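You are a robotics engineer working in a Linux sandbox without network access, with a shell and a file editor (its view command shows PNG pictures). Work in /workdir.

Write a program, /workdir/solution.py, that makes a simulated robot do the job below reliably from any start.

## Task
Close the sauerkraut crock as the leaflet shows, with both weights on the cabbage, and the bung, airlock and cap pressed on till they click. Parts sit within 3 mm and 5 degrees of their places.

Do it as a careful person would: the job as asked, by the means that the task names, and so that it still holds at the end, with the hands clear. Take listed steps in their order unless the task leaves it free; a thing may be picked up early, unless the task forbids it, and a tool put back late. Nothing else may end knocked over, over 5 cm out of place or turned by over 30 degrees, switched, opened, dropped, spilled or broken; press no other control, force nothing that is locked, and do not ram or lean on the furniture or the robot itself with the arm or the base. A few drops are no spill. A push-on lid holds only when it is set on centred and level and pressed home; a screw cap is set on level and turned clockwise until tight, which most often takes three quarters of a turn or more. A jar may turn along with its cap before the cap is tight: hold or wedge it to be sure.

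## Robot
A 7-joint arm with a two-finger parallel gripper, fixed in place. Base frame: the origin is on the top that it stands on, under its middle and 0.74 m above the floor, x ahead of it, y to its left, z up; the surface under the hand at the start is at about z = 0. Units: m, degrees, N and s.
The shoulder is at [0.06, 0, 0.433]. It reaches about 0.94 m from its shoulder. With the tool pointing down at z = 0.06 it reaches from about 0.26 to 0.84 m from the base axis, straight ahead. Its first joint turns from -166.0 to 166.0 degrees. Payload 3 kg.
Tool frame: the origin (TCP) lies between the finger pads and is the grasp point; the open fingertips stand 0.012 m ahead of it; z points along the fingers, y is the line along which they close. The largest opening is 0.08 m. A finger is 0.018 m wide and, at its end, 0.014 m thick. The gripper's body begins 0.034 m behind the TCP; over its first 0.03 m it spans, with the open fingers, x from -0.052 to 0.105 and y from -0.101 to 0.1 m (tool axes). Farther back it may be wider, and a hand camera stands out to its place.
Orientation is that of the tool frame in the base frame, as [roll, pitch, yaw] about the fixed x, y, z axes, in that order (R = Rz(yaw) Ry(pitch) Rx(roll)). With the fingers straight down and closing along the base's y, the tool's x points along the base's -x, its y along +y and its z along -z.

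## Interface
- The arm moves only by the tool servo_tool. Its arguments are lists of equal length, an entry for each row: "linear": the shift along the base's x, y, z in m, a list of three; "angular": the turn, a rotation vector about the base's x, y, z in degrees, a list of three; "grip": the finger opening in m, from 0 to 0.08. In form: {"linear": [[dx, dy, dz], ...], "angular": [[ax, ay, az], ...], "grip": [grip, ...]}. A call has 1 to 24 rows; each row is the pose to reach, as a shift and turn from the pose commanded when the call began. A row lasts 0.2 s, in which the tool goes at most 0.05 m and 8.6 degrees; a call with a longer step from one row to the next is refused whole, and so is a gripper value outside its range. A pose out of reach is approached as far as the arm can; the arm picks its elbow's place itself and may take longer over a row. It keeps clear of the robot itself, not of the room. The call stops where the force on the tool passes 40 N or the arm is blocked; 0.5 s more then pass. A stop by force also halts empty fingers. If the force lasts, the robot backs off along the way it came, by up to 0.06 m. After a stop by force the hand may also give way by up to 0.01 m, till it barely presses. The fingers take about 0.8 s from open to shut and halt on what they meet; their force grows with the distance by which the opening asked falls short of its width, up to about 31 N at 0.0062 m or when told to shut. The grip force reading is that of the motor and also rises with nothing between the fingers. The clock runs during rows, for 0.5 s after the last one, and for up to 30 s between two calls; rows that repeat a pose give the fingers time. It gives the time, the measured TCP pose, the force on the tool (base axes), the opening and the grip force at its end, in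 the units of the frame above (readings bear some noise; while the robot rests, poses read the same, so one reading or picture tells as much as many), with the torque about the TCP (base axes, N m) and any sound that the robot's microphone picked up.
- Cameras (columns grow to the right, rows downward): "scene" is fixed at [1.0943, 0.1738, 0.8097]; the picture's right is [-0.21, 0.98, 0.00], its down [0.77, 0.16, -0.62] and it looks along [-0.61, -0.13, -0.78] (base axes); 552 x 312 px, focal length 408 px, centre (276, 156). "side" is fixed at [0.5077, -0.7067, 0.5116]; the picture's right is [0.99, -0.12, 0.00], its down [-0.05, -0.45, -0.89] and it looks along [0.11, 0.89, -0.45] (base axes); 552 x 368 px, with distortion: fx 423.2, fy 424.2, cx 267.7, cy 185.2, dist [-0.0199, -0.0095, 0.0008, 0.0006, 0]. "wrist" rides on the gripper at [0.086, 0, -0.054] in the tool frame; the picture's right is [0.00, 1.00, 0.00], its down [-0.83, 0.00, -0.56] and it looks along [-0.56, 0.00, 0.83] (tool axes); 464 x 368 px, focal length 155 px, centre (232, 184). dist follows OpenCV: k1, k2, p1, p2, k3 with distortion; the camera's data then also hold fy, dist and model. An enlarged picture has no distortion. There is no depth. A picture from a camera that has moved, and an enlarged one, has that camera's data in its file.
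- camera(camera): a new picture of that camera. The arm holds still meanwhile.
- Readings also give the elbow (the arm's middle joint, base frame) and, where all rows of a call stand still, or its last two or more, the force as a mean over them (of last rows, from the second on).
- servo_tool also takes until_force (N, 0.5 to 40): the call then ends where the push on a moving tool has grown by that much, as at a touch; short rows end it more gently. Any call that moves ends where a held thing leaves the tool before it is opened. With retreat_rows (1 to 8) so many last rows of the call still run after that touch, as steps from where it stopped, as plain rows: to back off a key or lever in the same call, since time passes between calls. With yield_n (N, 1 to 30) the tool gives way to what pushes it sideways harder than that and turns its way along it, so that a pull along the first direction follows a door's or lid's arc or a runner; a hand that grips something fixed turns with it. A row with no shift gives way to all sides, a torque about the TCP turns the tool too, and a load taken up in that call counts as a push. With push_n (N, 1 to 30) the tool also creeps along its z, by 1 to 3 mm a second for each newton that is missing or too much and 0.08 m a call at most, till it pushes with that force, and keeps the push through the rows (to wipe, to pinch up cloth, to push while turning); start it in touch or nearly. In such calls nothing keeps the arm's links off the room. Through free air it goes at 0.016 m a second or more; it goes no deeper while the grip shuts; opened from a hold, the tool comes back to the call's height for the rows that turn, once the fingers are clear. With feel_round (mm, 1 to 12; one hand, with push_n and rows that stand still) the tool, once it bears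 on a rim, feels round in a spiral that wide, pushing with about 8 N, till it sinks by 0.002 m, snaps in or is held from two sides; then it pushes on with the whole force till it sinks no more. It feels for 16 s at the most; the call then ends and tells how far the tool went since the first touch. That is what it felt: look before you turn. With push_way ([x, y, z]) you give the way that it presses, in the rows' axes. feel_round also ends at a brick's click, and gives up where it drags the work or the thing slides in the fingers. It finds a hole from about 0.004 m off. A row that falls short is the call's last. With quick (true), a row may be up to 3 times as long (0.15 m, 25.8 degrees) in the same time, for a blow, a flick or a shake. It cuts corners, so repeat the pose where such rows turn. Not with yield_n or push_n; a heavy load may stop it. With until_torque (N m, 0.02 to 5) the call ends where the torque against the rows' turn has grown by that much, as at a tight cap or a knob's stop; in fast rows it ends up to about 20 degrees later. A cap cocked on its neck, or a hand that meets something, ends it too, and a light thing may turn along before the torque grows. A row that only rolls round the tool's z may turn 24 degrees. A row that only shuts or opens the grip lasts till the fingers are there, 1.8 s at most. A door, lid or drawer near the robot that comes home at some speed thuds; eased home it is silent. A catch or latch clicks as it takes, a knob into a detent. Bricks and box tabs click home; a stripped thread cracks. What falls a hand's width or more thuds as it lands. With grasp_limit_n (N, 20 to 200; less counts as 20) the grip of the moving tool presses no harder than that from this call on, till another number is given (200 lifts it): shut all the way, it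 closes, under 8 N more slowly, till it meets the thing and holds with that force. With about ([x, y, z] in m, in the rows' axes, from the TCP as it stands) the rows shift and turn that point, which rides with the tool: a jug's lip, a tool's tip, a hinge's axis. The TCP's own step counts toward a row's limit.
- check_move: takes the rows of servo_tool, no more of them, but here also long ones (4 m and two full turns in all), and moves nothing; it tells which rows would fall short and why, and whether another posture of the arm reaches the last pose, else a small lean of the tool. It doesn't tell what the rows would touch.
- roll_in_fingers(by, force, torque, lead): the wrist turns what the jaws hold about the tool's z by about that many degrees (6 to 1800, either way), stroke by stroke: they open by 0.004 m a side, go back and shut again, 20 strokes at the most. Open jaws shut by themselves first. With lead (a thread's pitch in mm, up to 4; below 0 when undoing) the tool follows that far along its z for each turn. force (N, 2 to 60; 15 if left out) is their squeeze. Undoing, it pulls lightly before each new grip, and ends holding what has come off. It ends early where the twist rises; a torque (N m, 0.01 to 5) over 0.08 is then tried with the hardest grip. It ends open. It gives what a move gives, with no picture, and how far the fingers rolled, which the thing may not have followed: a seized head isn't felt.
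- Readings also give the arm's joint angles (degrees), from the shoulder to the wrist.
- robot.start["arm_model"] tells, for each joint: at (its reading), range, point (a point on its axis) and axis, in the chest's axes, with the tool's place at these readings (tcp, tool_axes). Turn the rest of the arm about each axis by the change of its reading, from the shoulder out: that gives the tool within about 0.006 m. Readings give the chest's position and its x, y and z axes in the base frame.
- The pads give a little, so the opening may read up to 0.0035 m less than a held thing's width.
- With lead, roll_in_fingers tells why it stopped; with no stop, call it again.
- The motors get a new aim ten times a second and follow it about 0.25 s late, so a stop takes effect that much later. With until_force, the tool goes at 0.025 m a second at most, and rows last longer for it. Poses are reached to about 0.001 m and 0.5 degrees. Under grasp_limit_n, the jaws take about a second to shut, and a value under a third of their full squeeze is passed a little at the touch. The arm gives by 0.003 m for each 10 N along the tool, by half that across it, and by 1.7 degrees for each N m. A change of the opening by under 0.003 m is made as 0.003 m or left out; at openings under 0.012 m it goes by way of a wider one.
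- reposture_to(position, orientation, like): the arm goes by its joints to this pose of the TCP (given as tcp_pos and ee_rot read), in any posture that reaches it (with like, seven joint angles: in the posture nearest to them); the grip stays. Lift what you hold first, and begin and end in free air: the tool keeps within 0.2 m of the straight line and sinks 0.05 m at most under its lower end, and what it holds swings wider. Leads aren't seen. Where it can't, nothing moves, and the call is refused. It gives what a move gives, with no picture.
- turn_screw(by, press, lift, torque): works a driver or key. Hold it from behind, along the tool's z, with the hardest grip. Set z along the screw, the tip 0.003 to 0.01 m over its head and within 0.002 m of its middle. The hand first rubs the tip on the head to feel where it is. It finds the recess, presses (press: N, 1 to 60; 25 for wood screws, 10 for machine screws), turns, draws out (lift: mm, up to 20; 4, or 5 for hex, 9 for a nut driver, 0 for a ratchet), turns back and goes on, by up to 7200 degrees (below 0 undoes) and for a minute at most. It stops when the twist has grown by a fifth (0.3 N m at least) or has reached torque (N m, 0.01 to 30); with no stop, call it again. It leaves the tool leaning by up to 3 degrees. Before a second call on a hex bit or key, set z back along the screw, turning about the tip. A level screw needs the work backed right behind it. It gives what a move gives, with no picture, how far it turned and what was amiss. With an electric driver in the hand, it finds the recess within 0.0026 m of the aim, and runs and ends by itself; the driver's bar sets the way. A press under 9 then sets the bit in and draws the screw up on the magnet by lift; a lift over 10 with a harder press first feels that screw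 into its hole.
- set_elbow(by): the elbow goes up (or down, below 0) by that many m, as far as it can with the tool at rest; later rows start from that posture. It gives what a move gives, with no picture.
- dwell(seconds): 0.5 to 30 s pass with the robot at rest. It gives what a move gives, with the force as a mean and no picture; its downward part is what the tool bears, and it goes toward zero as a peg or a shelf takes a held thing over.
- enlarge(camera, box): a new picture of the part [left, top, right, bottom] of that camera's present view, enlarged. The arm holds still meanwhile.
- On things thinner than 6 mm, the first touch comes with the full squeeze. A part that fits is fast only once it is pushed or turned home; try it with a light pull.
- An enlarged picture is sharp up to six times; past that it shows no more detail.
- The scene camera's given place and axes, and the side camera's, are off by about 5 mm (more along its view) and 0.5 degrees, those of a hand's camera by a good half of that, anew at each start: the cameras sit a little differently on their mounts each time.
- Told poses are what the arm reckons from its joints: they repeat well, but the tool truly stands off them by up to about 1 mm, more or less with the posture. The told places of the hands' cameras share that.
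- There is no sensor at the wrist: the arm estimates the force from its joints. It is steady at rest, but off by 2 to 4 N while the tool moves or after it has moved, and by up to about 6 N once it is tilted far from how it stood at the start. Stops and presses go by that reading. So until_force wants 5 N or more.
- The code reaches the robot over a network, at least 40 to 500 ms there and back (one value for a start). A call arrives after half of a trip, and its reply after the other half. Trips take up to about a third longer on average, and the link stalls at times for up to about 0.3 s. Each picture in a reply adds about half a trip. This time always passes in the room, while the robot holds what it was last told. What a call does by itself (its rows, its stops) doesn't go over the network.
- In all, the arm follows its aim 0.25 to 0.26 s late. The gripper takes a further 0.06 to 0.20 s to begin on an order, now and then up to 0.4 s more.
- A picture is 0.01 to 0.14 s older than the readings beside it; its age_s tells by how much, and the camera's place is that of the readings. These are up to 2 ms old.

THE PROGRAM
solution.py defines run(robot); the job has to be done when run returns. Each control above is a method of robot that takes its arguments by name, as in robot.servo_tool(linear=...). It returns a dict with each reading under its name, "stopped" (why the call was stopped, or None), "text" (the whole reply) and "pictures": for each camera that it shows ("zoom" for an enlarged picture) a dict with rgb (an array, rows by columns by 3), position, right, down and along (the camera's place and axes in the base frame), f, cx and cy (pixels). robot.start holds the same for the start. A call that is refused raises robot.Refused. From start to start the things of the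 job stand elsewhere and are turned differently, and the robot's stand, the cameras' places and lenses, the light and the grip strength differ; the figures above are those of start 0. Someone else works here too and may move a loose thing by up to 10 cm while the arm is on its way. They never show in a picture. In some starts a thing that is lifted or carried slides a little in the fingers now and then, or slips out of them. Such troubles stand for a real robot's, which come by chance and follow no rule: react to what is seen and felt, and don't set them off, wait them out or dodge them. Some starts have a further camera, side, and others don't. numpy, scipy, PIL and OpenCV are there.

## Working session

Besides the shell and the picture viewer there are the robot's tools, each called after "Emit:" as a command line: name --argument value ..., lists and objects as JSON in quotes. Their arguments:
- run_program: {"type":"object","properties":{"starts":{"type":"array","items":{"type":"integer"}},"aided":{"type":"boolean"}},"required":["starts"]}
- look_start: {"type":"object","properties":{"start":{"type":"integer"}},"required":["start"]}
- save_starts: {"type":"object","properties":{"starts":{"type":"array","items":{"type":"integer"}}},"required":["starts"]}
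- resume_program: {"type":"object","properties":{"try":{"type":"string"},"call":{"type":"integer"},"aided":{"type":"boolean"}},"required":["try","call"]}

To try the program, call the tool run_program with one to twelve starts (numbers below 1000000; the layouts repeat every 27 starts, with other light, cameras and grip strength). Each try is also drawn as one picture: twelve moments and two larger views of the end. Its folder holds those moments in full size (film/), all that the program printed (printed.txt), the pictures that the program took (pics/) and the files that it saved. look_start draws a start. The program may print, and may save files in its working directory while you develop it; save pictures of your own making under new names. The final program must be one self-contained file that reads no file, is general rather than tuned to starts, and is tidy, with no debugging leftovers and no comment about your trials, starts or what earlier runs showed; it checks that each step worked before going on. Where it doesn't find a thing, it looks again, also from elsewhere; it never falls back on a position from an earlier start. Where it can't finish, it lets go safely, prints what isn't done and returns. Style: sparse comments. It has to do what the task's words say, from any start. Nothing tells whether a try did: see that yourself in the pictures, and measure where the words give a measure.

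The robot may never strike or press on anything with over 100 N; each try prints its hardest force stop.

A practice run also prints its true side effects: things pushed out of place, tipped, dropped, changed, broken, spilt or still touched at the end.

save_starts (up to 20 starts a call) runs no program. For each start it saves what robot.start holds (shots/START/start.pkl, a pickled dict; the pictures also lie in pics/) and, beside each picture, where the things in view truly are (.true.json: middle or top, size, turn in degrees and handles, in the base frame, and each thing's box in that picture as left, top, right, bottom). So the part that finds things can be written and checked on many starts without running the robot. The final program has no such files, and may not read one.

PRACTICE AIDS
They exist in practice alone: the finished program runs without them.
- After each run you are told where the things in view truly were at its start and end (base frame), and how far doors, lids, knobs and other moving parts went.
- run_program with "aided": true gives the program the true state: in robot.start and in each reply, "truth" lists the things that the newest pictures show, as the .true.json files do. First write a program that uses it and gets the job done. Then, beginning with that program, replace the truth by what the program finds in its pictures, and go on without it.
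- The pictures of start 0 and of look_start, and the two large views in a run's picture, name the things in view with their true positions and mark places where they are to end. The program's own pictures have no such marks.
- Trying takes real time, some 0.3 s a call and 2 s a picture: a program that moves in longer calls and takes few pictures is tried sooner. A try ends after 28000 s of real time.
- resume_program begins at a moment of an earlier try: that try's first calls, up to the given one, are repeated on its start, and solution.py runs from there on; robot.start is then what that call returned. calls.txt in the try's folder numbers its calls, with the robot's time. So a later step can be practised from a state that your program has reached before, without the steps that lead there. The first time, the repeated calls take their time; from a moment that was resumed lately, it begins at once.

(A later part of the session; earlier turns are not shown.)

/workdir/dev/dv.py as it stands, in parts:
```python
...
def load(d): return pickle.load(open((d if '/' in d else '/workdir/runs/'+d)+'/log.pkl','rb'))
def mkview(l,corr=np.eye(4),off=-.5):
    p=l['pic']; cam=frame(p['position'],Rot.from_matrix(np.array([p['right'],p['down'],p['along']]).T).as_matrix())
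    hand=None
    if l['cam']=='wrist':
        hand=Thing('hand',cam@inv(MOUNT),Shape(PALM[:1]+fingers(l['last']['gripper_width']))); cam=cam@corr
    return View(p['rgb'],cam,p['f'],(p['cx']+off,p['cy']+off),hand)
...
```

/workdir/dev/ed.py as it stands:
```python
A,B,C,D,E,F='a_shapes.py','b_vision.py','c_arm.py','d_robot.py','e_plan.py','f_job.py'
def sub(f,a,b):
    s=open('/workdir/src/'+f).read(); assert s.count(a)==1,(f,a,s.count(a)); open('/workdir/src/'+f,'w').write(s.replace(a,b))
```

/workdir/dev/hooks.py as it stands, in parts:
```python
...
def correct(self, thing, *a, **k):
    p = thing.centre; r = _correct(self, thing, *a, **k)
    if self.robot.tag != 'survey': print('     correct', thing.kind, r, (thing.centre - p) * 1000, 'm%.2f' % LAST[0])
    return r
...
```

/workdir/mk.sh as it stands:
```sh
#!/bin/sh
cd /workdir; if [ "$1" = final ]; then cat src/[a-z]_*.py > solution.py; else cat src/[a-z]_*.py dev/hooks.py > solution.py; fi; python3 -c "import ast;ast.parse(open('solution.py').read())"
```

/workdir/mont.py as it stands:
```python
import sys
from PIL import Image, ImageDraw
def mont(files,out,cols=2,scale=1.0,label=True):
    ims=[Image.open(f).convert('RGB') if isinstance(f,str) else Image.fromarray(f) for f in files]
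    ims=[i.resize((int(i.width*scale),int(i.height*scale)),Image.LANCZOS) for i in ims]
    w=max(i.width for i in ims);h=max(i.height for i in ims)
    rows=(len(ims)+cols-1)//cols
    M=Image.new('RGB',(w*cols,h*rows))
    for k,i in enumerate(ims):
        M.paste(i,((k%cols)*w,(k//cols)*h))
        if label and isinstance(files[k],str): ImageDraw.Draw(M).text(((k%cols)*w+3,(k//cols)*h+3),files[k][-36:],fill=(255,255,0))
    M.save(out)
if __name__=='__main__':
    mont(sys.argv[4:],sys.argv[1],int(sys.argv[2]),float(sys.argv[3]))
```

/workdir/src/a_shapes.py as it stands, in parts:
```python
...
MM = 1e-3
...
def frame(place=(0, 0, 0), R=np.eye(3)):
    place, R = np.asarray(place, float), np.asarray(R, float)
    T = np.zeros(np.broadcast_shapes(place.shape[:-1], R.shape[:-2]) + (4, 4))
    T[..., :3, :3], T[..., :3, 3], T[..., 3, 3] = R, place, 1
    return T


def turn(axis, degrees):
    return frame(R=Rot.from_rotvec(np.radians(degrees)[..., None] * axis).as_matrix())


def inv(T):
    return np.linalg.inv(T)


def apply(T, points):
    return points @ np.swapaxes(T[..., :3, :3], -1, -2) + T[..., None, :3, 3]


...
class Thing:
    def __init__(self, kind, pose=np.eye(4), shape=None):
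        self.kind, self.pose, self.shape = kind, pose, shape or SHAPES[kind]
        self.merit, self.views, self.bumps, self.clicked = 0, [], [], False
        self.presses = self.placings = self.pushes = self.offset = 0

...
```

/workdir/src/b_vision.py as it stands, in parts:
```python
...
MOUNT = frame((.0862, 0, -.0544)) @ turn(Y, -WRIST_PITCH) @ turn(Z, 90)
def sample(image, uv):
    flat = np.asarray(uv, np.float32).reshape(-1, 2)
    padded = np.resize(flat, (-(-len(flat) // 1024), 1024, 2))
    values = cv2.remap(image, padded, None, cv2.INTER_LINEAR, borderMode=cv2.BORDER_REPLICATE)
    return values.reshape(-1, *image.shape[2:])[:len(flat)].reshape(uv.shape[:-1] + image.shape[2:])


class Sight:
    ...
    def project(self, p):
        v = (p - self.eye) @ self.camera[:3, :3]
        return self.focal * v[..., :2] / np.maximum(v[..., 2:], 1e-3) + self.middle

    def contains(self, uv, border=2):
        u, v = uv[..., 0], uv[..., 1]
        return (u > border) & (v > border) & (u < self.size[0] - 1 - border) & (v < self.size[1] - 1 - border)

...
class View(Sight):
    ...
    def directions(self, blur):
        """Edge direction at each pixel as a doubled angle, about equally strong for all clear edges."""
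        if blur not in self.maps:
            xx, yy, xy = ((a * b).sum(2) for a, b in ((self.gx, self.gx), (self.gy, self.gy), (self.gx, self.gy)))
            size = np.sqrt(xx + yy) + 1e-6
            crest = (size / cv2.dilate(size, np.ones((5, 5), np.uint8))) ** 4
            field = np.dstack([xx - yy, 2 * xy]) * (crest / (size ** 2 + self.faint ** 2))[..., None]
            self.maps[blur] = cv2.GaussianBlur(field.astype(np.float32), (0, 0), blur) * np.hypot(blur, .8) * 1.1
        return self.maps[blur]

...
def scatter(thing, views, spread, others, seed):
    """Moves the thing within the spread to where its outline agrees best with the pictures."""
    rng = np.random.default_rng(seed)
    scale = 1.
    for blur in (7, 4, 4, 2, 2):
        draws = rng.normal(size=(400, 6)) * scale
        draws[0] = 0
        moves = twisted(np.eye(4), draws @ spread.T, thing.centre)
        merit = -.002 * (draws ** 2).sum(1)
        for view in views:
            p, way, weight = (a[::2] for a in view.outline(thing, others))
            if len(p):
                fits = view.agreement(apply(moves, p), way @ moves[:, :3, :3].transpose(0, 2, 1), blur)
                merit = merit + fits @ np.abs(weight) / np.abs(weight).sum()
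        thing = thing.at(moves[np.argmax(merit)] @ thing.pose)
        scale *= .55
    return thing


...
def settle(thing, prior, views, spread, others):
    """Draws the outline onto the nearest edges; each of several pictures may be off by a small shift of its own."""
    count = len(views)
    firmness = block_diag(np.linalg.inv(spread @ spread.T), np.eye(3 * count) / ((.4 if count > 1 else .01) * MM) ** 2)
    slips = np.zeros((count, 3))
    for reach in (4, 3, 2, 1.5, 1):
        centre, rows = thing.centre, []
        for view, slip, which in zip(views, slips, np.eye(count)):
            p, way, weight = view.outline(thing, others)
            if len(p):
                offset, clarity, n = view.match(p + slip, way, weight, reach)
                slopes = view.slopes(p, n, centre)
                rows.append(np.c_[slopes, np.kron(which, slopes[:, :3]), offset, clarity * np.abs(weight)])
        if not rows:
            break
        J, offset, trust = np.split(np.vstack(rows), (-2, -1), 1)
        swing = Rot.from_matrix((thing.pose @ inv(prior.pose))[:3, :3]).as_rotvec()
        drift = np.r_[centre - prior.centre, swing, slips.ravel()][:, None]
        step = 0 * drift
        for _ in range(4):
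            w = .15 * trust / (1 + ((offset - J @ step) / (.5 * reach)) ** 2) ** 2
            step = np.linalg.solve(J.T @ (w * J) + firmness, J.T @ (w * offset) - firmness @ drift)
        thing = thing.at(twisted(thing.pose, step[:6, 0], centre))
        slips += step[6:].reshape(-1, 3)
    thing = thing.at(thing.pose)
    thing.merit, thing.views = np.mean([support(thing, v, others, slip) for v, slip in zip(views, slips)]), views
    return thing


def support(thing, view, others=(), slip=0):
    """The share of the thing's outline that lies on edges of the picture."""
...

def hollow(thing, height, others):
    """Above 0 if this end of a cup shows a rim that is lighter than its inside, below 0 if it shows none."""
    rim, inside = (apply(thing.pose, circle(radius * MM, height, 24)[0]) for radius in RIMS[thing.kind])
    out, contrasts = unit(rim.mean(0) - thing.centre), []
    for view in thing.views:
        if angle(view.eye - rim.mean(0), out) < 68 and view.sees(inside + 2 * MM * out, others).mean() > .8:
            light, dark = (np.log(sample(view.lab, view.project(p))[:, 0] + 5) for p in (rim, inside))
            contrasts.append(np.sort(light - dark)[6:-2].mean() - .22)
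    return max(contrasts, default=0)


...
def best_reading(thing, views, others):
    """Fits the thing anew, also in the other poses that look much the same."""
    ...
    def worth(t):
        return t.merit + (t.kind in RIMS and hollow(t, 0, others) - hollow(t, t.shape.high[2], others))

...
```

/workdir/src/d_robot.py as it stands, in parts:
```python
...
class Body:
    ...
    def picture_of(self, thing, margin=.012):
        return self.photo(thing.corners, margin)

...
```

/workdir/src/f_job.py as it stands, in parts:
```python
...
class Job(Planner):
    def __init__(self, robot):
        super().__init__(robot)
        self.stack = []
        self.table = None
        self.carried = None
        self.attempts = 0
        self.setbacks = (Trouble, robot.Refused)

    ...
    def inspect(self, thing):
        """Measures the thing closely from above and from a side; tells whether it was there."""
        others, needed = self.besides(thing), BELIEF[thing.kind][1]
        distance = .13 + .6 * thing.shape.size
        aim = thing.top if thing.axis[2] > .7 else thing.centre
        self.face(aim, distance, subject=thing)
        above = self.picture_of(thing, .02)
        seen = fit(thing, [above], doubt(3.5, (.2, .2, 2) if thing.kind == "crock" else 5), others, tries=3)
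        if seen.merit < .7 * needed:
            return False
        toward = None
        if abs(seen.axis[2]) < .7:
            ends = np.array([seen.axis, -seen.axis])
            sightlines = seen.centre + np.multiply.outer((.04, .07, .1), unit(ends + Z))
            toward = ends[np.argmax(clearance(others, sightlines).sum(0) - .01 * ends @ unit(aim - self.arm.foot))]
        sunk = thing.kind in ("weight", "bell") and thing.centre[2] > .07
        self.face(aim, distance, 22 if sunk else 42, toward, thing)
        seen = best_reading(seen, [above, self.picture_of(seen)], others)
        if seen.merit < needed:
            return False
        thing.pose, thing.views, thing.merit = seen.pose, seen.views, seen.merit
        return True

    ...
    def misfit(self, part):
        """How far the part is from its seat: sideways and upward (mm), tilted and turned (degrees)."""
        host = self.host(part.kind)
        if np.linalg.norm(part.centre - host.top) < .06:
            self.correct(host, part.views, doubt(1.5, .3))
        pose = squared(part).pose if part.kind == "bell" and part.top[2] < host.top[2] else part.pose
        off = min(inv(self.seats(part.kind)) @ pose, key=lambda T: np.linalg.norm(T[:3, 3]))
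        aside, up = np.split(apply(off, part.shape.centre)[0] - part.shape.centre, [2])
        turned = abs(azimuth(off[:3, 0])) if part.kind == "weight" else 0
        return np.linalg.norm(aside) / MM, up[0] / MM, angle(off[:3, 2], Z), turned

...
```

```bash
cd /workdir/dev && export OMP_NUM_THREADS=1 && grep -n "\.views" ../src/*.py hooks.py && cat > e1.py <<'E'
from ed import *
sub(A,'self.merit, self.views, self.bumps, self.clicked = 0, [], [], False','self.merit, self.bumps, self.clicked = 0, [], False')
sub(B,'''    thing.merit, thing.views = np.mean([support(thing, v, others, slip) for v, slip in zip(views, slips)]), views
''','''    thing.merit = np.mean([support(thing, view, others, slip) for view, slip in zip(views, slips)])
''')
sub(B,'def hollow(thing, height, others):','def hollow(thing, height, views, others):')
sub(B,'    for view in thing.views:\n','    for view in views:\n')
sub(B,'hollow(t, 0, others) - hollow(t, t.shape.high[2], others))','hollow(t, 0, views, others) - hollow(t, t.shape.high[2], views, others))')
sub(B,'''            self.maps[blur] = cv2.GaussianBlur(field.astype(np.float32), (0, 0), blur) * np.hypot(blur, .8) * 1.1
''','''            self.maps[blur] = cv2.GaussianBlur((1.1 * np.hypot(blur, .8) * field).astype(np.float32), (0, 0), blur)
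''')
sub(F,'''        seen = best_reading(seen, [above, self.picture_of(seen)], others)
''','''        self.close_ups = [above, self.picture_of(seen)]
        seen = best_reading(seen, self.close_ups, others)
''')
sub(F,'thing.pose, thing.views, thing.merit = seen.pose, seen.views, seen.merit','thing.pose, thing.merit = seen.pose, seen.merit')
sub(F,'self.correct(host, part.views, doubt','self.correct(host, self.close_ups, doubt')
sub(F,'''        self.table = None
        self.carried''','''        self.table = None
        self.close_ups = []
        self.carried''')
E
python3 e1.py; cd ..; ./mk.sh; awk 'length>120{print FILENAME":"FNR}' src/*.py; grep -n "\.views" src/*.py; sed -n 1,40p runs/016_start91/diag.txt | cut -c1-140
```

```text
../src/a_shapes.py:279:        self.merit, self.views, self.bumps, self.clicked = 0, [], [], False
../src/b_vision.py:171:    thing.merit, thing.views = np.mean([support(thing, v, others, slip) for v, slip in zip(views, slips)]), views
../src/b_vision.py:273:    for view in thing.views:
../src/f_job.py:145:        thing.pose, thing.views, thing.merit = seen.pose, seen.views, seen.merit
../src/f_job.py:215:            self.correct(host, part.views, doubt(1.5, .3))
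  #5 p1 calibrate: [-3.2 -1.7 -2.5] [1s]
  #18 p9 calibrate_tilt: [ 11.7 -37.6   0. ] [1s]
  #23 p11 inspect: True crock c[350.4 460.8  57.5] az87 tilt0.1 m0.79 err[ 0.4 -0.2 -0.5] tilt0 [3s]
#29 p14 find ('airlock',)
  #35 p17 inspect: True airlock c[307. 803.  19.] az166 tilt90.0 m0.73 err[-0.  0.  0.] tilt90 [4s]
  #35 p17 find: airlock c[307. 803.  19.] az166 tilt90.0 m0.73 err[-0.  0.  0.] tilt90 [7s]
  #35 p17 survey: 
    crock c[350.4 460.8  57.5] az87 tilt0.1 m0.79 err[ 0.4 -0.2 -0.5] tilt0
    leaflet c[ 41.8 503.4 132.5] az90 tilt0.0 m0.72 err[-0.2 -1.6 -0.5] tilt0
    large board c[330.6 249.6   4.2] az90 tilt0.0 m0.87 err[ 0.6 -0.4  0.2] tilt0
    small board c[351.1 654.9   3.9] az90 tilt0.0 m0.72 err[  1.1  -0.1 -10.1] tilt0
    cover c[262.2 249.7  23. ] az0 tilt0.6 m0.86 err[ 0.2 -0.3 -2. ] tilt0
    weight c[410.7 296.   22.5] az90 tilt0.4 m0.87 err[ 0.7  0.  -1.5] tilt0
    weight c[450.2 140.4  15.8] az-143 tilt5.5 m0.82 err[ 2.2 -1.6 -5.2] tilt7
    socket c[310.9 690.1  17.5] az-0 tilt0.0 m0.84
    cap c[392.2 723.6  11.3] az-0 tilt1.1 m0.91 err[ 1.2  0.6 -2.7] tilt0
    bung c[328.3 654.2  21.4] az0 tilt2.2 m0.87 err[ 0.3  0.2 -0.6] tilt0
    bell c[337.1 597.2  28.6] az-0 tilt0.1 m0.94 err[ 1.1  0.2 -0.4] tilt0
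    airlock c[307. 803.  19.] az166 tilt90.0 m0.73 err[-0.  0.  0.] tilt90 [44s]
  #44 p19 inspect: True weight c[410.2 296.2  23.1] az90 tilt0.0 m0.83 err[ 0.2  0.2 -0.9] tilt0 [5s]
  #44 p19 misfit: [146.  -64.4   0.  177.4] [0s]
  #44 p19 choose_grip: weight lean 0 roll -0 beta 0 s 28 off 0 open 34 room 4.0 (state 0) [1s]
  #53 p21 measure_held: o[-0.4 -0.1 27.7] axis[ -0.6  -0.2 -89.4] m0.65  err[-0.3  1.  -0. ] tilt0 [0s]
  #53 p21 pick: width 19.7 [1s]
  #56 p21 vantage: [0. 0. 0.] [0s]
  #58 p22 sight: [-0.4 -0.   0.1] m0.82 79 err[-0.  -0.2 -0.3] tilt0 [0s]
  #59 p23 measure_held: o[-0.4 -0.1 27.6] axis[ -0.6  -0.2 -89.4] m0.65  err[-0.   0.1 -0.4] tilt1 [0s]
     slide dev [-0.2 -0.7 -0.4] rot [ 0.1  0.3 -0.2] F [-0.2 -0.1 -2.2]
     slide dev [0.4 0.9 0.4] rot [ 0.3  0.1 -0.2] F [-0.8 -0.8 -0.7]
     slide dev [-0.1 -0.2 -0.1] rot [ 0.  -0.3  0.3] F [-0.8  0.3 -0.8]
     slide dev [0.4 0.3 2.3] rot [-0.1  0.2 -0.1] F [-0.5 -2.4  2.9]
  #66 p23 lower: let go at [0.4 0.3 0. ] from seat [0s]
  #72 p25 inspect: True weight c[351.8 492.8  87. ] az87 tilt0.0 m0.79 err[-0.2 -0.2 -1. ] tilt0 [7s]
     correct crock True [ 0.2 -0.3 -0.1] m0.83
  #72 p25 misfit: [ 0.4 -0.5  0.   0.4] [0s]
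  #78 p27 inspect: True weight c[447.6 142.1  20.1] az-143 tilt7.1 m0.81 err[-0.4  0.1 -0.9] tilt7 [5s]
  #78 p27 misfit: [303.  -67.5   7.1  50.3] [0s]
  #78 p27 choose_grip: weight lean 7 roll 1 beta -0 s 28 off 0 open 34 room 4.0 (state 1) [1s]
  #87 p29 measure_held: o[ 0.2  0.2 27.5] axis[ -0.6  -0.2 -89.4] m0.63  err[-0.1  0.6 -0.3] tilt7 [0s]
  #87 p29 pick: width 19.3 [1s]
```

```bash
cd /workdir && awk '/inspect: True cap/{f=1} f' runs/016_start9/diag.txt | grep -v "slide dev" | cut -c1-150 | head -24; sed -n 320,331p runs/016_start9/calls.txt; echo; grep -h -A1 "choose_grip: cap" runs/01[346]*/diag.txt | grep -v "^--" | paste - - | awk '{$1="";$2="";print}' | cut -c14-175; echo; grep -h "pick: width 44" runs/01[346]*/diag.txt | awk '{printf "%s ",$5}'
```

```text
  #319 p78 inspect: True cap c[267.4 127.1  13.1] az0 tilt0.0 m0.87 err[ 0.4 -0.9 -0.9] tilt0 [5s]
  #319 p78 misfit: [ 293.7 -206.3    0.     0. ] [0s]
  #319 p78 choose_grip: cap lean 0 roll -0 beta 0 s 15 off 0 open 60 room 2.2 (state 7) [2s]
  #328 p80 measure_held: o[-0.7 -0.1 14.6] axis[  0.1   0.1 -89.8] m0.77  err[-0.3  0.5 -0.3] tilt0 [0s]
  #328 p80 pick: width 44.7 [0s]
     #329 reposture_to z=133.7 F=[ 0.3  0.4 -0.8] the held thing left the tool; the commanded pose is now the measured one ['heard: thud']
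Trying again: the held thing left the tool; the commanded pose is now the measured one.
     correct small board True [-0.5  0.7  0.1] m0.90
  #336 p82 follow_crock: crock c[377.1 398.6  58. ] az-19 tilt0.1 m0.76 err[ 0.1 -1.4 -0. ] tilt0 [1s]
#336 p82 find ('cap', array([0.4, 0.2, 0.1]))
  #344 p85 inspect: True cap c[443.  141.1   5.2] az0 tilt0.0 m0.81 err[ 0.  -0.9 -0.8] tilt0 [4s]
  #344 p85 find: cap c[443.  141.1   5.2] az0 tilt0.0 m0.81 err[ 0.  -0.9 -0.8] tilt0 [5s]
  #351 p87 inspect: True bell c[377.1 399.7 193.8] az-153 tilt0.0 m0.57 err[ 0.1 -0.3  0.8] tilt0 [2s]
     correct airlock True [0.  0.1 0.1] m0.82
  #351 p87 misfit: [ 0.1 -0.2  0.   0. ] [0s]
  #358 p89 inspect: True cap c[443.1 141.2   5.3] az0 tilt0.0 m0.84 err[ 0.1 -0.8 -0.7] tilt0 [4s]
  #358 p89 misfit: [ 266.8 -214.1    0.     0. ] [0s]
  #358 p89 choose_grip: cap lean 0 roll 0 beta -0 s 13 off 0 open 60 room 1.2 (state 8) [1s]
  #367 p91 measure_held: o[-0.5 -0.1 12.9] axis[  0.1  -0.2 -89.8] m0.77  err[ 0.2 -0.1 -0.7] tilt0 [0s]
  #367 p91 pick: width 44.2 [0s]
  #369 p91 vantage: [0. 0. 0.] [0s]
  #371 p92 sight: [ 0.1 -0.5 -0.1] m0.74 77 err[ 0.3 -1.7  0.9] tilt0 [0s]
  #372 p93 measure_held: o[-0.7 -0.1 13. ] axis[  0.3  -0.2 -89.6] m0.78  err[-0.2 -0.1 -0.2] tilt0 [0s]
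     #376 servo_tool z=227.4 F=[0.1 0.2 1.6] stopped in row 14: the force on the tool changed by as much as was asked; the commanded pose now lies on 
320 540.0 s servo_tool
321 541.9 s reposture_to
322 542.1 s enlarge
323 543.0 s servo_tool
324 545.8 s servo_tool
325 546.6 s servo_tool
326 548.0 s servo_tool
327 549.7 s servo_tool
328 549.8 s enlarge
329 552.8 s reposture_to
330 553.6 s servo_tool
331 555.2 s servo_tool

: cap lean 19 roll 1 beta 35 s 13 off 0 open 60 room 4.3 (state 6) [1s] #304 p76 measure_held: o[-7.5 -0.2 10.3] axis[ 36.6 0.2 -53.4] m0.88 err[-0.9 -0.6 -0.7] t
: cap lean 0 roll -0 beta 0 s 15 off 0 open 60 room 2.2 (state 10) [1s] #354 p84 measure_held: o[-0.1 -0.1 14.9] axis[ 0.2 0.1 -89.7] m0.78 err[ 0.3 -0.8 -1.5] ti
: cap lean 15 roll 0 beta 0 s 12 off 0 open 60 room 3.8 (state 6) [1s] #304 p75 measure_held: o[-0. -0.1 12.2] axis[ 0.3 -0.4 -89.5] m0.80 err[-1.2 -0.1 -0.2] til
: cap lean 27 roll -3 beta 40 s 14 off 2 open 60 room 2.6 (state 9) [2s] #351 p87 measure_held: o[-8.3 0.2 10.7] axis[ 41.2 0.3 -48.8] m0.84 err[ 0. -0.1 -0.1] ti
: cap lean 5 roll -0 beta -5 s 15 off 0 open 60 room 2.2 (state 12) [1s] #313 p80 measure_held: o[ 0.5 -0.1 14.1] axis[ -4.9 0. -85.1] m0.77 err[ 0.9 0.2 -0.5] ti
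: cap lean 3 roll -1 beta -20 s 12 off 0 open 60 room 5.4 (state 6) [1s] #302 p76 measure_held: o[ 4.5 0. 10.9] axis[-20.4 0. -69.6] m0.75 err[0.4 0.6 0.4] tilt17
: cap lean 5 roll 0 beta 5 s 12 off 0 open 60 room 5.1 (state 8) [2s] #419 p104 measure_held: o[-1.9 -0.1 13.1] axis[ 20.7 0.6 -69.3] m0.86 err[-0.5 0.3 0.7] tilt
: cap lean 12 roll 1 beta -25 s 12 off 0 open 60 room 2.9 (state 9) [2s] #454 p115 measure_held: o[ 5.4 0. 10. ] axis[-25.1 0.2 -64.9] m0.78 err[ 0.1 0.7 -0. ] ti
: cap lean 5 roll 0 beta 5 s 12 off 0 open 60 room 4.6 (state 10) [2s] #492 p126 measure_held: o[-1.7 0. 11.2] axis[ 5. 0.1 -85. ] m0.79 err[ 0.1 -0.2 0.6] tilt18
: cap lean 0 roll 0 beta 0 s 12 off 0 open 60 room 1.2 (state 11) [1s] #554 p140 measure_held: o[-0.2 0.1 12.1] axis[ -0.2 0.1 -89.8] m0.79 err[0. 0. 0.4] tilt180
: cap lean 0 roll -0 beta -0 s 13 off 0 open 60 room 2.4 (state 12) [1s] #617 p154 measure_held: o[-0.9 0. 13.4] axis[ 0.3 0.2 -89.6] m0.79 err[1.2 0.5 0.6] tilt1
: cap lean 0 roll 0 beta -0 s 13 off 0 open 60 room 2.2 (state 13) [1s] #679 p168 measure_held: o[-0.4 0.1 13.6] axis[ 0.2 -0.2 -89.7] m0.80 err[-0.3 1.3 0.1] til
: cap lean 0 roll 0 beta -0 s 13 off 0 open 60 room 1.2 (state 11) [2s] #468 p109 measure_held: o[-0.9 -0.1 12.7] axis[ 0.3 0.1 -89.7] m0.78 err[ 1.7 -0.1 0.6] ti
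: cap lean 0 roll 0 beta -0 s 15 off 0 open 60 room 2.4 (state 7) [1s] #328 p79 measure_held: o[-0.5 -0. 14.5] axis[ 0.4 0. -89.6] m0.77 err[-0.2 0.2 0.2] tilt0 [
: cap lean 0 roll 0 beta -0 s 13 off 0 open 60 room 1.6 (state 7) [1s] #355 p89 measure_held: o[ 0.5 0. 13.3] axis[ -0.2 -0.3 -89.6] m0.81 err[0.9 0. 0.2] tilt0 [
: cap lean 2 roll -2 beta -15 s 12 off 0 open 60 room 3.9 (state 6) [1s] #300 p74 measure_held: o[ 2.8 -0.1 10.9] axis[-14.9 0.1 -75.1] m0.79 err[ 0.3 -0.1 0. ] t
: cap lean 16 roll -4 beta -30 s 13 off 0 open 60 room 3.0 (state 6) [1s] #314 p83 measure_held: o[ 5.1 -0.2 12.9] axis[-29.7 0.3 -60.3] m0.75 err[ 0.6 0.4 -0.3] 
: cap lean 5 roll -0 beta 5 s 13 off 0 open 60 room 1.2 (state 7) [1s] #337 p86 measure_held: o[-1.4 -0.1 13. ] axis[ 5.2 0.4 -84.8] m0.82 err[0.5 0.1 0.3] tilt0 
: cap lean 5 roll 0 beta 5 s 12 off 0 open 60 room 5.0 (state 8) [1s] #351 p89 measure_held: o[-1.9 -0.1 13.8] axis[ 20.2 0.6 -69.8] m0.84 err[-1.8 0.7 0.2] tilt1
: cap lean 0 roll 0 beta -0 s 13 off 0 open 60 room 1.2 (state 6) [1s] #297 p74 measure_held: o[-1.1 -0.1 12.9] axis[ 0.2 0.1 -89.7] m0.82 err[-0.1 0.4 0.5] tilt0
: cap lean 0 roll 0 beta 0 s 15 off 0 open 60 room 2.4 (state 6) [1s] #301 p75 measure_held: o[-0.3 0.1 14.6] axis[ 0.4 0.1 -89.6] m0.86 err[-0.4 -0.1 -0. ] tilt0
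: cap lean 0 roll -0 beta 0 s 15 off 0 open 60 room 2.2 (state 7) [2s] #328 p80 measure_held: o[-0.7 -0.1 14.6] axis[ 0.1 0.1 -89.8] m0.77 err[-0.3 0.5 -0.3] tilt
: cap lean 0 roll 0 beta -0 s 13 off 0 open 60 room 1.2 (state 8) [1s] #367 p91 measure_held: o[-0.5 -0.1 12.9] axis[ 0.1 -0.2 -89.8] m0.77 err[ 0.2 -0.1 -0.7] ti
: cap lean 10 roll 0 beta -10 s 15 off 0 open 60 room 1.8 (state 6) [1s] #301 p76 measure_held: o[ 2.3 -0. 14.6] axis[ -9.8 0.1 -80.2] m0.81 err[0.2 0.7 0.1] tilt

44.6 44.8 44.3 44.6 44.2 44.5 44.4 44.7 44.7 44.4 44.4 44.9 44.8 44.3 44.6 44.5 44.6 44.7 44.5 44.7 44.8 44.7 44.2 44.9 
```

```bash
cd /workdir/dev && export OMP_NUM_THREADS=1 && cat > leaf.py <<'E'
from dv import *
ims=[]
for r in ['016_start9','016_start14','016_start56','016_start60','014_start12','014_start19']:
    L=load(r); S=pickle.load(open(f'/workdir/runs/{r}/states.pkl','rb'))[0]
    P=[p for k,p,_ in S['things'] if k=='leaflet'][0]@frame((0,-97*MM,0))@turn(X,60)
    u,v=np.meshgrid(np.linspace(-210,210,560),np.linspace(305,0,400)); p=apply(P,np.stack([u,v,0*u],-1).reshape(-1,3)*MM)
    def score(l):
        w=mkview(l,inv(MOUNT)@l['lens']@MOUNT); uv=w.project(p[::997]); return w.contains(uv).mean()**6*cv2.contourArea(cv2.convexHull(uv.clip(0,464).astype(np.float32)))
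    w=max(L[1:7],key=score); w=mkview(w,inv(MOUNT)@w['lens']@MOUNT)
    ims.append(sample(w.rgb,w.project(p)).reshape(400,560,3))
mont(ims,'/workdir/pics/m.png',3)
E
python3 leaf.py
```

```text
(no output)
```

View /workdir/pics/m.png

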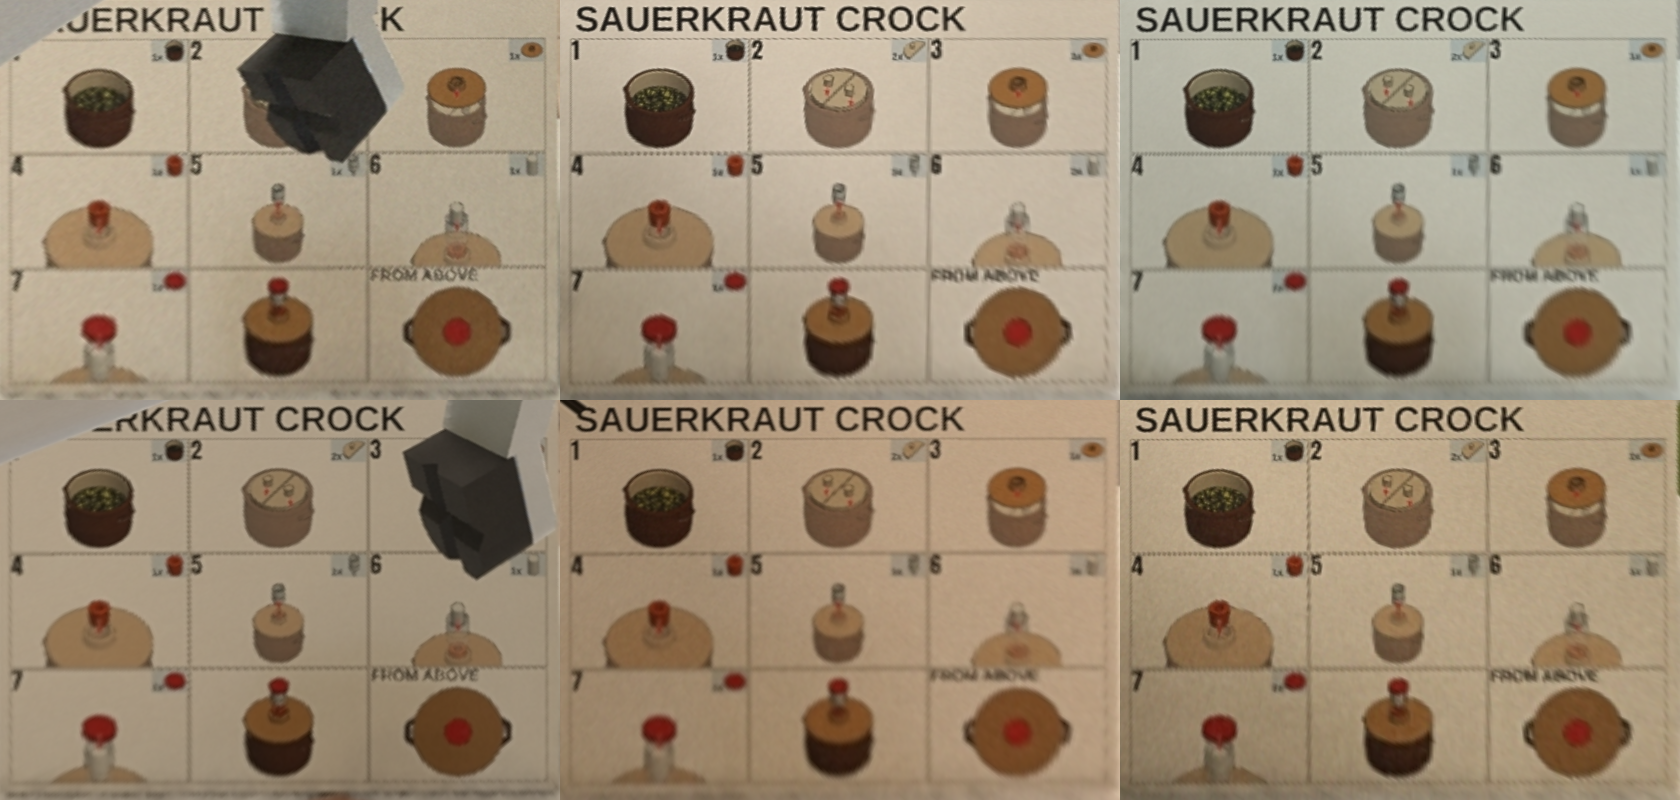

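Emit:
run_program --starts '[108,112,119,123,142,143,165,178]' --aided true

```text
start 108: the program ran to its end; ended at 747 s after 391 calls; force stops 0; side effects: none; picture: runs/017_start108/film.png
truly, at the start (base frame, m): sauerkraut crock middle [0.477, 0.172, 0.058], turned -146.0 degrees; half moon weight middle [0.391, -0.145, 0.024], turned -160.0 degrees; half moon weight middle [0.466, -0.045, 0.024], turned 48.0 degrees; wooden crock cover middle [0.325, 0.02, 0.025], turned 48.0 degrees; airlock bell middle [0.741, 0.173, 0.011], turned 43.0 degrees; rubber bung middle [0.677, 0.221, 0.022], turned 43.0 degrees; clear airlock middle [0.672, 0.274, 0.027], turned -107.0 degrees; airlock dust cap middle [0.738, 0.254, 0.014], turned 43.0 degrees; crock lid board middle [0.375, -0.026, 0.004], turned 48.0 degrees
truly, at the end (base frame, m): sauerkraut crock middle [0.477, 0.172, 0.058], turned -146.0 degrees; half moon weight middle [0.451, 0.153, 0.088], turned -146.0 degrees; half moon weight middle [0.503, 0.19, 0.088], turned 34.0 degrees; wooden crock cover middle [0.477, 0.17, 0.125], turned -22.0 degrees; airlock bell middle [0.476, 0.17, 0.193], turned -34.0 degrees; rubber bung middle [0.477, 0.17, 0.137], turned 18.0 degrees; clear airlock middle [0.477, 0.17, 0.177], turned 30.0 degrees; airlock dust cap middle [0.477, 0.17, 0.219], turned 42.0 degrees

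start 112: the program ran to its end; ended at 576 s after 346 calls; force stops 0; side effects: none; picture: runs/017_start112/film.png
truly, at the start (base frame, m): sauerkraut crock middle [0.301, 0.401, 0.058], turned -95.0 degrees; half moon weight middle [0.24, 0.646, 0.024], turned 90.0 degrees; half moon weight middle [0.211, 0.547, 0.024], turned 86.0 degrees; wooden crock cover middle [0.388, 0.6, 0.025], turned -90.0 degrees; airlock bell middle [0.308, 0.205, 0.029], turned -46.0 degrees; rubber bung middle [0.26, 0.23, 0.022], turned -90.0 degrees; clear airlock middle [0.406, 0.125, 0.019], turned -33.0 degrees; airlock dust cap middle [0.225, 0.124, 0.011], turned -68.0 degrees; crock lid board middle [0.32, 0.6, 0.004], turned -90.0 degrees
truly, at the end (base frame, m): sauerkraut crock middle [0.301, 0.401, 0.058], turned -95.0 degrees; half moon weight middle [0.298, 0.369, 0.088], turned -95.0 degrees; half moon weight middle [0.304, 0.433, 0.088], turned 85.0 degrees; wooden crock cover middle [0.3, 0.401, 0.125], turned -95.0 degrees; airlock bell middle [0.3, 0.402, 0.193], turned -50.0 degrees; rubber bung middle [0.3, 0.401, 0.137], turned -154.0 degrees; clear airlock middle [0.3, 0.401, 0.177], turned -67.0 degrees; airlock dust cap middle [0.3, 0.401, 0.219], turned 91.0 degrees

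start 119: the program ran to its end; ended at 759 s after 422 calls; force stops 0; side effects: none; picture: runs/017_start119/film.png
truly, at the start (base frame, m): sauerkraut crock middle [0.344, 0.453, 0.058], turned 95.0 degrees; half moon weight middle [0.465, 0.135, 0.021], turned 174.0 degrees; half moon weight middle [0.41, 0.296, 0.024], turned 90.0 degrees; wooden crock cover middle [0.262, 0.25, 0.025], turned 90.0 degrees; airlock bell middle [0.452, 0.693, 0.011], turned 94.0 degrees; rubber bung middle [0.459, 0.611, 0.014], turned 99.0 degrees; clear airlock middle [0.279, 0.707, 0.026], turned -27.0 degrees; airlock dust cap middle [0.364, 0.616, 0.014], turned -27.0 degrees; crock leaflet middle [0.041, 0.505, 0.133], turned 84.0 degrees
truly, at the end (base frame, m): sauerkraut crock middle [0.383, 0.42, 0.058], turned 95.0 degrees; half moon weight middle [0.386, 0.389, 0.088], turned -85.0 degrees; half moon weight middle [0.38, 0.453, 0.088], turned 95.0 degrees; wooden crock cover middle [0.382, 0.419, 0.125], turned 80.0 degrees; airlock bell middle [0.382, 0.418, 0.193], turned -31.0 degrees; rubber bung middle [0.382, 0.419, 0.137], turned 35.0 degrees; clear airlock middle [0.382, 0.419, 0.177], turned 110.0 degrees; airlock dust cap middle [0.382, 0.419, 0.219], turned -23.0 degrees

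start 123: the program ran to its end; ended at 599 s after 376 calls; force stops 0; side effects: none; picture: runs/017_start123/film.png
truly, at the start (base frame, m): sauerkraut crock middle [0.298, 0.457, 0.058], turned 91.0 degrees; half moon weight middle [0.415, 0.192, 0.024], turned -76.0 degrees; half moon weight middle [0.36, 0.296, 0.024], turned 90.0 degrees; wooden crock cover middle [0.212, 0.25, 0.025], turned 90.0 degrees; airlock bell middle [0.301, 0.56, 0.011], turned -4.0 degrees; rubber bung middle [0.399, 0.59, 0.015], turned -122.0 degrees; clear airlock middle [0.295, 0.674, 0.027], turned -27.0 degrees; airlock dust cap middle [0.357, 0.688, 0.014], turned -25.0 degrees; crock lid board middle [0.28, 0.25, 0.004], turned 90.0 degrees
truly, at the end (base frame, m): sauerkraut crock middle [0.298, 0.457, 0.058], turned 91.0 degrees; half moon weight middle [0.299, 0.425, 0.088], turned -89.0 degrees; half moon weight middle [0.298, 0.489, 0.088], turned 91.0 degrees; wooden crock cover middle [0.297, 0.457, 0.125], turned 180.0 degrees; airlock bell middle [0.296, 0.457, 0.193], turned -135.0 degrees; rubber bung middle [0.297, 0.457, 0.137], turned 68.0 degrees; clear airlock middle [0.297, 0.457, 0.177], turned 30.0 degrees; airlock dust cap middle [0.297, 0.457, 0.219], turned -25.0 degrees

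start 142: the program ran to its end; ended at 886 s after 457 calls; force stops 0; side effects: none; picture: runs/017_start142/film.png
truly, at the start (base frame, m): sauerkraut crock middle [0.239, 0.455, 0.058], turned 91.0 degrees; half moon weight middle [0.424, 0.182, 0.024], turned -56.0 degrees; half moon weight middle [0.36, 0.296, 0.024], turned 90.0 degrees; wooden crock cover middle [0.212, 0.25, 0.025], turned 90.0 degrees; airlock bell middle [0.325, 0.552, 0.011], turned -2.0 degrees; rubber bung middle [0.292, 0.696, 0.022], turned -153.0 degrees; clear airlock middle [0.143, 0.691, 0.019], turned -3.0 degrees; airlock dust cap middle [0.216, 0.593, 0.011], turned 66.0 degrees; crock lid board middle [0.28, 0.25, 0.004], turned 90.0 degrees; airlock board middle [0.3, 0.655, 0.014], turned 90.0 degrees
truly, at the end (base frame, m): sauerkraut crock middle [0.239, 0.455, 0.058], turned 91.0 degrees; half moon weight middle [0.24, 0.424, 0.088], turned -90.0 degrees; half moon weight middle [0.239, 0.487, 0.088], turned 91.0 degrees; wooden crock cover middle [0.24, 0.455, 0.125], turned 31.0 degrees; airlock bell middle [0.241, 0.454, 0.193], turned -141.0 degrees; rubber bung middle [0.24, 0.455, 0.137], turned -152.0 degrees; clear airlock middle [0.24, 0.455, 0.177], turned -172.0 degrees; airlock dust cap middle [0.24, 0.455, 0.219], turned 67.0 degrees

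start 143: the program ran to its end; ended at 632 s after 347 calls; force stops 0; side effects: none; picture: runs/017_start143/film.png
truly, at the start (base frame, m): sauerkraut crock middle [0.367, 0.454, 0.058], turned 13.0 degrees; half moon weight middle [0.409, 0.133, 0.02], turned -155.0 degrees; half moon weight middle [0.41, 0.296, 0.024], turned 90.0 degrees; wooden crock cover middle [0.262, 0.25, 0.025], turned 90.0 degrees; airlock bell middle [0.31, 0.62, 0.029], turned 90.0 degrees; rubber bung middle [0.371, 0.6, 0.022], turned -88.0 degrees; clear airlock middle [0.294, 0.659, 0.027], turned 21.0 degrees; airlock dust cap middle [0.385, 0.72, 0.014], turned 166.0 degrees; crock lid board middle [0.33, 0.25, 0.004], turned 90.0 degrees
truly, at the end (base frame, m): sauerkraut crock middle [0.276, 0.446, 0.058], turned 13.0 degrees; half moon weight middle [0.308, 0.453, 0.088], turned 13.0 degrees; half moon weight middle [0.246, 0.44, 0.088], turned -168.0 degrees; wooden crock cover middle [0.276, 0.445, 0.125], turned 133.0 degrees; rubber bung middle [0.276, 0.445, 0.137], turned -92.0 degrees; clear airlock middle [0.276, 0.445, 0.177], turned 57.0 degrees; airlock dust cap middle [0.276, 0.445, 0.219], turned 163.0 degrees

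start 165: the program ran to its end; ended at 909 s after 448 calls; force stops 0; side effects: none; picture: runs/017_start165/film.png
truly, at the start (base frame, m): sauerkraut crock middle [0.485, 0.073, 0.058], turned -34.0 degrees; half moon weight middle [0.363, -0.146, 0.024], turned -135.0 degrees; half moon weight middle [0.429, -0.08, 0.024], turned 45.0 degrees; wooden crock cover middle [0.291, -0.008, 0.025], turned 45.0 degrees; airlock bell middle [0.543, 0.277, 0.011], turned 35.0 degrees; rubber bung middle [0.643, 0.163, 0.022], turned 45.0 degrees; clear airlock middle [0.536, 0.149, 0.019], turned -129.0 degrees; airlock dust cap middle [0.679, 0.233, 0.014], turned 172.0 degrees; crock lid board middle [0.339, -0.057, 0.004], turned 45.0 degrees
truly, at the end (base frame, m): sauerkraut crock middle [0.485, 0.073, 0.058], turned -34.0 degrees; half moon weight middle [0.51, 0.055, 0.088], turned -34.0 degrees; half moon weight middle [0.458, 0.091, 0.088], turned 146.0 degrees; wooden crock cover middle [0.483, 0.073, 0.125], turned -35.0 degrees; airlock bell middle [0.483, 0.072, 0.193], turned 93.0 degrees; rubber bung middle [0.483, 0.073, 0.137], turned 41.0 degrees; clear airlock middle [0.483, 0.073, 0.177], turned 176.0 degrees; airlock dust cap middle [0.483, 0.073, 0.219], turned 169.0 degrees

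start 178: the program ran to its end; ended at 682 s after 366 calls; force stops 0; side effects: none; picture: runs/017_start178/film.png
truly, at the start (base frame, m): sauerkraut crock middle [0.325, 0.403, 0.058], turned 93.0 degrees; half moon weight middle [0.428, 0.102, 0.022], turned 170.0 degrees; half moon weight middle [0.41, 0.246, 0.024], turned 90.0 degrees; wooden crock cover middle [0.262, 0.2, 0.025], turned 90.0 degrees; airlock bell middle [0.336, 0.51, 0.011], turned -8.0 degrees; rubber bung middle [0.422, 0.575, 0.022], turned 178.0 degrees; clear airlock middle [0.233, 0.755, 0.019], turned -66.0 degrees; airlock dust cap middle [0.402, 0.651, 0.014], turned -95.0 degrees; crock lid board middle [0.33, 0.2, 0.004], turned 90.0 degrees; airlock board middle [0.348, 0.602, 0.014], turned 86.0 degrees
truly, at the end (base frame, m): sauerkraut crock middle [0.325, 0.403, 0.058], turned 93.0 degrees; half moon weight middle [0.327, 0.371, 0.088], turned -87.0 degrees; half moon weight middle [0.324, 0.435, 0.088], turned 94.0 degrees; wooden crock cover middle [0.325, 0.402, 0.125], turned -177.0 degrees; airlock bell middle [0.325, 0.402, 0.193], turned -114.0 degrees; rubber bung middle [0.325, 0.402, 0.137], turned -174.0 degrees; clear airlock middle [0.325, 0.402, 0.177], turned -43.0 degrees; airlock dust cap middle [0.325, 0.402, 0.219], turned -106.0 degrees
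```

```bash
cd /workdir; for r in runs/017_*; do echo "== $r snaps $(grep -c snap $r/diag.txt)"; grep -E "Trying|Giving|Not done|closed|cpu|BOLD|none|push|REFUSED|Traceback|inspect: False|thud|find \(|follow_crock" $r/diag.txt | cut -c1-130; done; grep -E "bell" runs/017_start143/diag.txt | tail -2 | cut -c1-140
```

```text
== runs/017_start108 snaps 3
Trying again: the held thing left the tool; the commanded pose is now the measured one.
  #85 p28 follow_crock: crock c[477.2 170.9  57.6] az34 tilt0.1 m0.81 err[ 0.2 -1.1 -0.4] tilt0 [1s]
#85 p28 find ('weight', array([ 0.5, -0.1,  0.2]))
Trying again: the bung stopped 14 mm short of its place.
  #197 p58 follow_crock: crock c[477.4 171.1  57.9] az34 tilt0.1 m0.81 err[ 0.4 -0.9 -0.1] tilt0 [1s]
The crock is closed.
cpu 176 s, 231 MB
== runs/017_start112 snaps 3
The crock is closed.
cpu 141 s, 216 MB
== runs/017_start119 snaps 3
Trying again: the hand met something on its way to the weight.
  #46 p19 follow_crock: crock c[383.1 420.4  57.9] az95 tilt0.0 m0.76 err[ 0.1  0.4 -0.1] tilt0 [3s]
Trying again: stopped in row 5: the held thing left the tool; the commanded pose is now the measured one.
  #128 p38 follow_crock: crock c[383.4 419.7  58.5] az95 tilt0.0 m0.76 err[ 0.4 -0.3  0.5] tilt0 [1s]
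#128 p38 find ('weight', array([0.4, 0.4, 0.1]))
  #327 p84 inspect: False bell c[446.2 690.8  21.1] az0 tilt2.3 m0.65 err[-5.8 -2.2 10.1] tilt90 [0s]
#327 p84 find ('bell', array([0.4, 0.7, 0. ]))
The crock is closed.
cpu 205 s, 236 MB
== runs/017_start123 snaps 3
Trying again: the weight does not sit in the fingers as expected.
  #48 p19 follow_crock: crock c[297.8 456.9  57.5] az-90 tilt0.1 m0.72 err[-0.2 -0.1 -0.5] tilt0 [1s]
The crock is closed.
cpu 159 s, 224 MB
== runs/017_start142 snaps 3
Trying again: stopped in row 5: the held thing left the tool; the commanded pose is now the measured one.
  #51 p19 follow_crock: crock c[239.2 455.2  57.5] az-89 tilt0.0 m0.80 err[ 0.2  0.2 -0.5] tilt0 [1s]
#51 p19 find ('weight', array([0.4, 0.3, 0.1]))
Trying again: stopped in row 5: the held thing left the tool; the commanded pose is now the measured one.
  #113 p35 follow_crock: crock c[239.2 455.3  57.7] az-89 tilt0.0 m0.80 err[ 0.2  0.3 -0.3] tilt0 [1s]
#113 p35 find ('weight', array([0.4, 0.2, 0.1]))
Trying again: the bung is no longer where it was.
  #212 p62 follow_crock: crock c[239.3 455.2  57.9] az-89 tilt0.0 m0.80 err[ 0.3  0.2 -0.1] tilt0 [1s]
  #216 p63 inspect: False bung c[291.8 696.   22.3] az0 tilt0.1 m0.87 err[-4.2 51.   0.3] tilt0 [1s]
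#216 p63 find ('bung', array([0.3, 0.7, 0. ]))
The crock is closed.
cpu 209 s, 241 MB
== runs/017_start143 snaps 3
Trying again: the crock is not seen where it was.
  #51 p20 follow_crock: crock c[275.3 445.2  57.2] az12 tilt0.0 m0.71 err[-0.7 -0.8 -0.8] tilt0 [2s]
The crock is closed.
cpu 147 s, 219 MB
== runs/017_start165 snaps 3
Trying again: stopped in row 4: the held thing left the tool; the commanded pose is now the measured one.
  #52 p19 follow_crock: crock c[484.4  72.1  57.5] az-34 tilt0.1 m0.72 err[-0.6 -0.9 -0.5] tilt0 [1s]
#52 p19 find ('weight', array([ 0.4, -0.1,  0.1]))
Trying again: stopped in row 5: the held thing left the tool; the commanded pose is now the measured one.
  #82 p27 follow_crock: crock c[484.4  72.1  57.5] az-34 tilt0.1 m0.72 err[-0.6 -0.9 -0.5] tilt0 [1s]
#82 p27 find ('weight', array([ 0.4, -0.1,  0.1]))
  #260 p68 choose_grip: airlock none (state 6) [4s]
  #260 p68 choose_grip: airlock none (state 7) [3s]
  #268 p68 push: [ 82.1 -22.    0. ] [0s]
The crock is closed.
cpu 217 s, 233 MB
== runs/017_start178 snaps 3
The crock is closed.
cpu 155 s, 220 MB
  #260 p66 choose_grip: bell lean 0 roll -0 beta 0 s 41 off 0 open 37 room 7.2 (state 5) [2s]
  #289 p72 inspect: True bell c[275.  445.2 194. ] az13 tilt0.0 m0.58 err[-1.   0.2  1. ] tilt0 [3s]
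```

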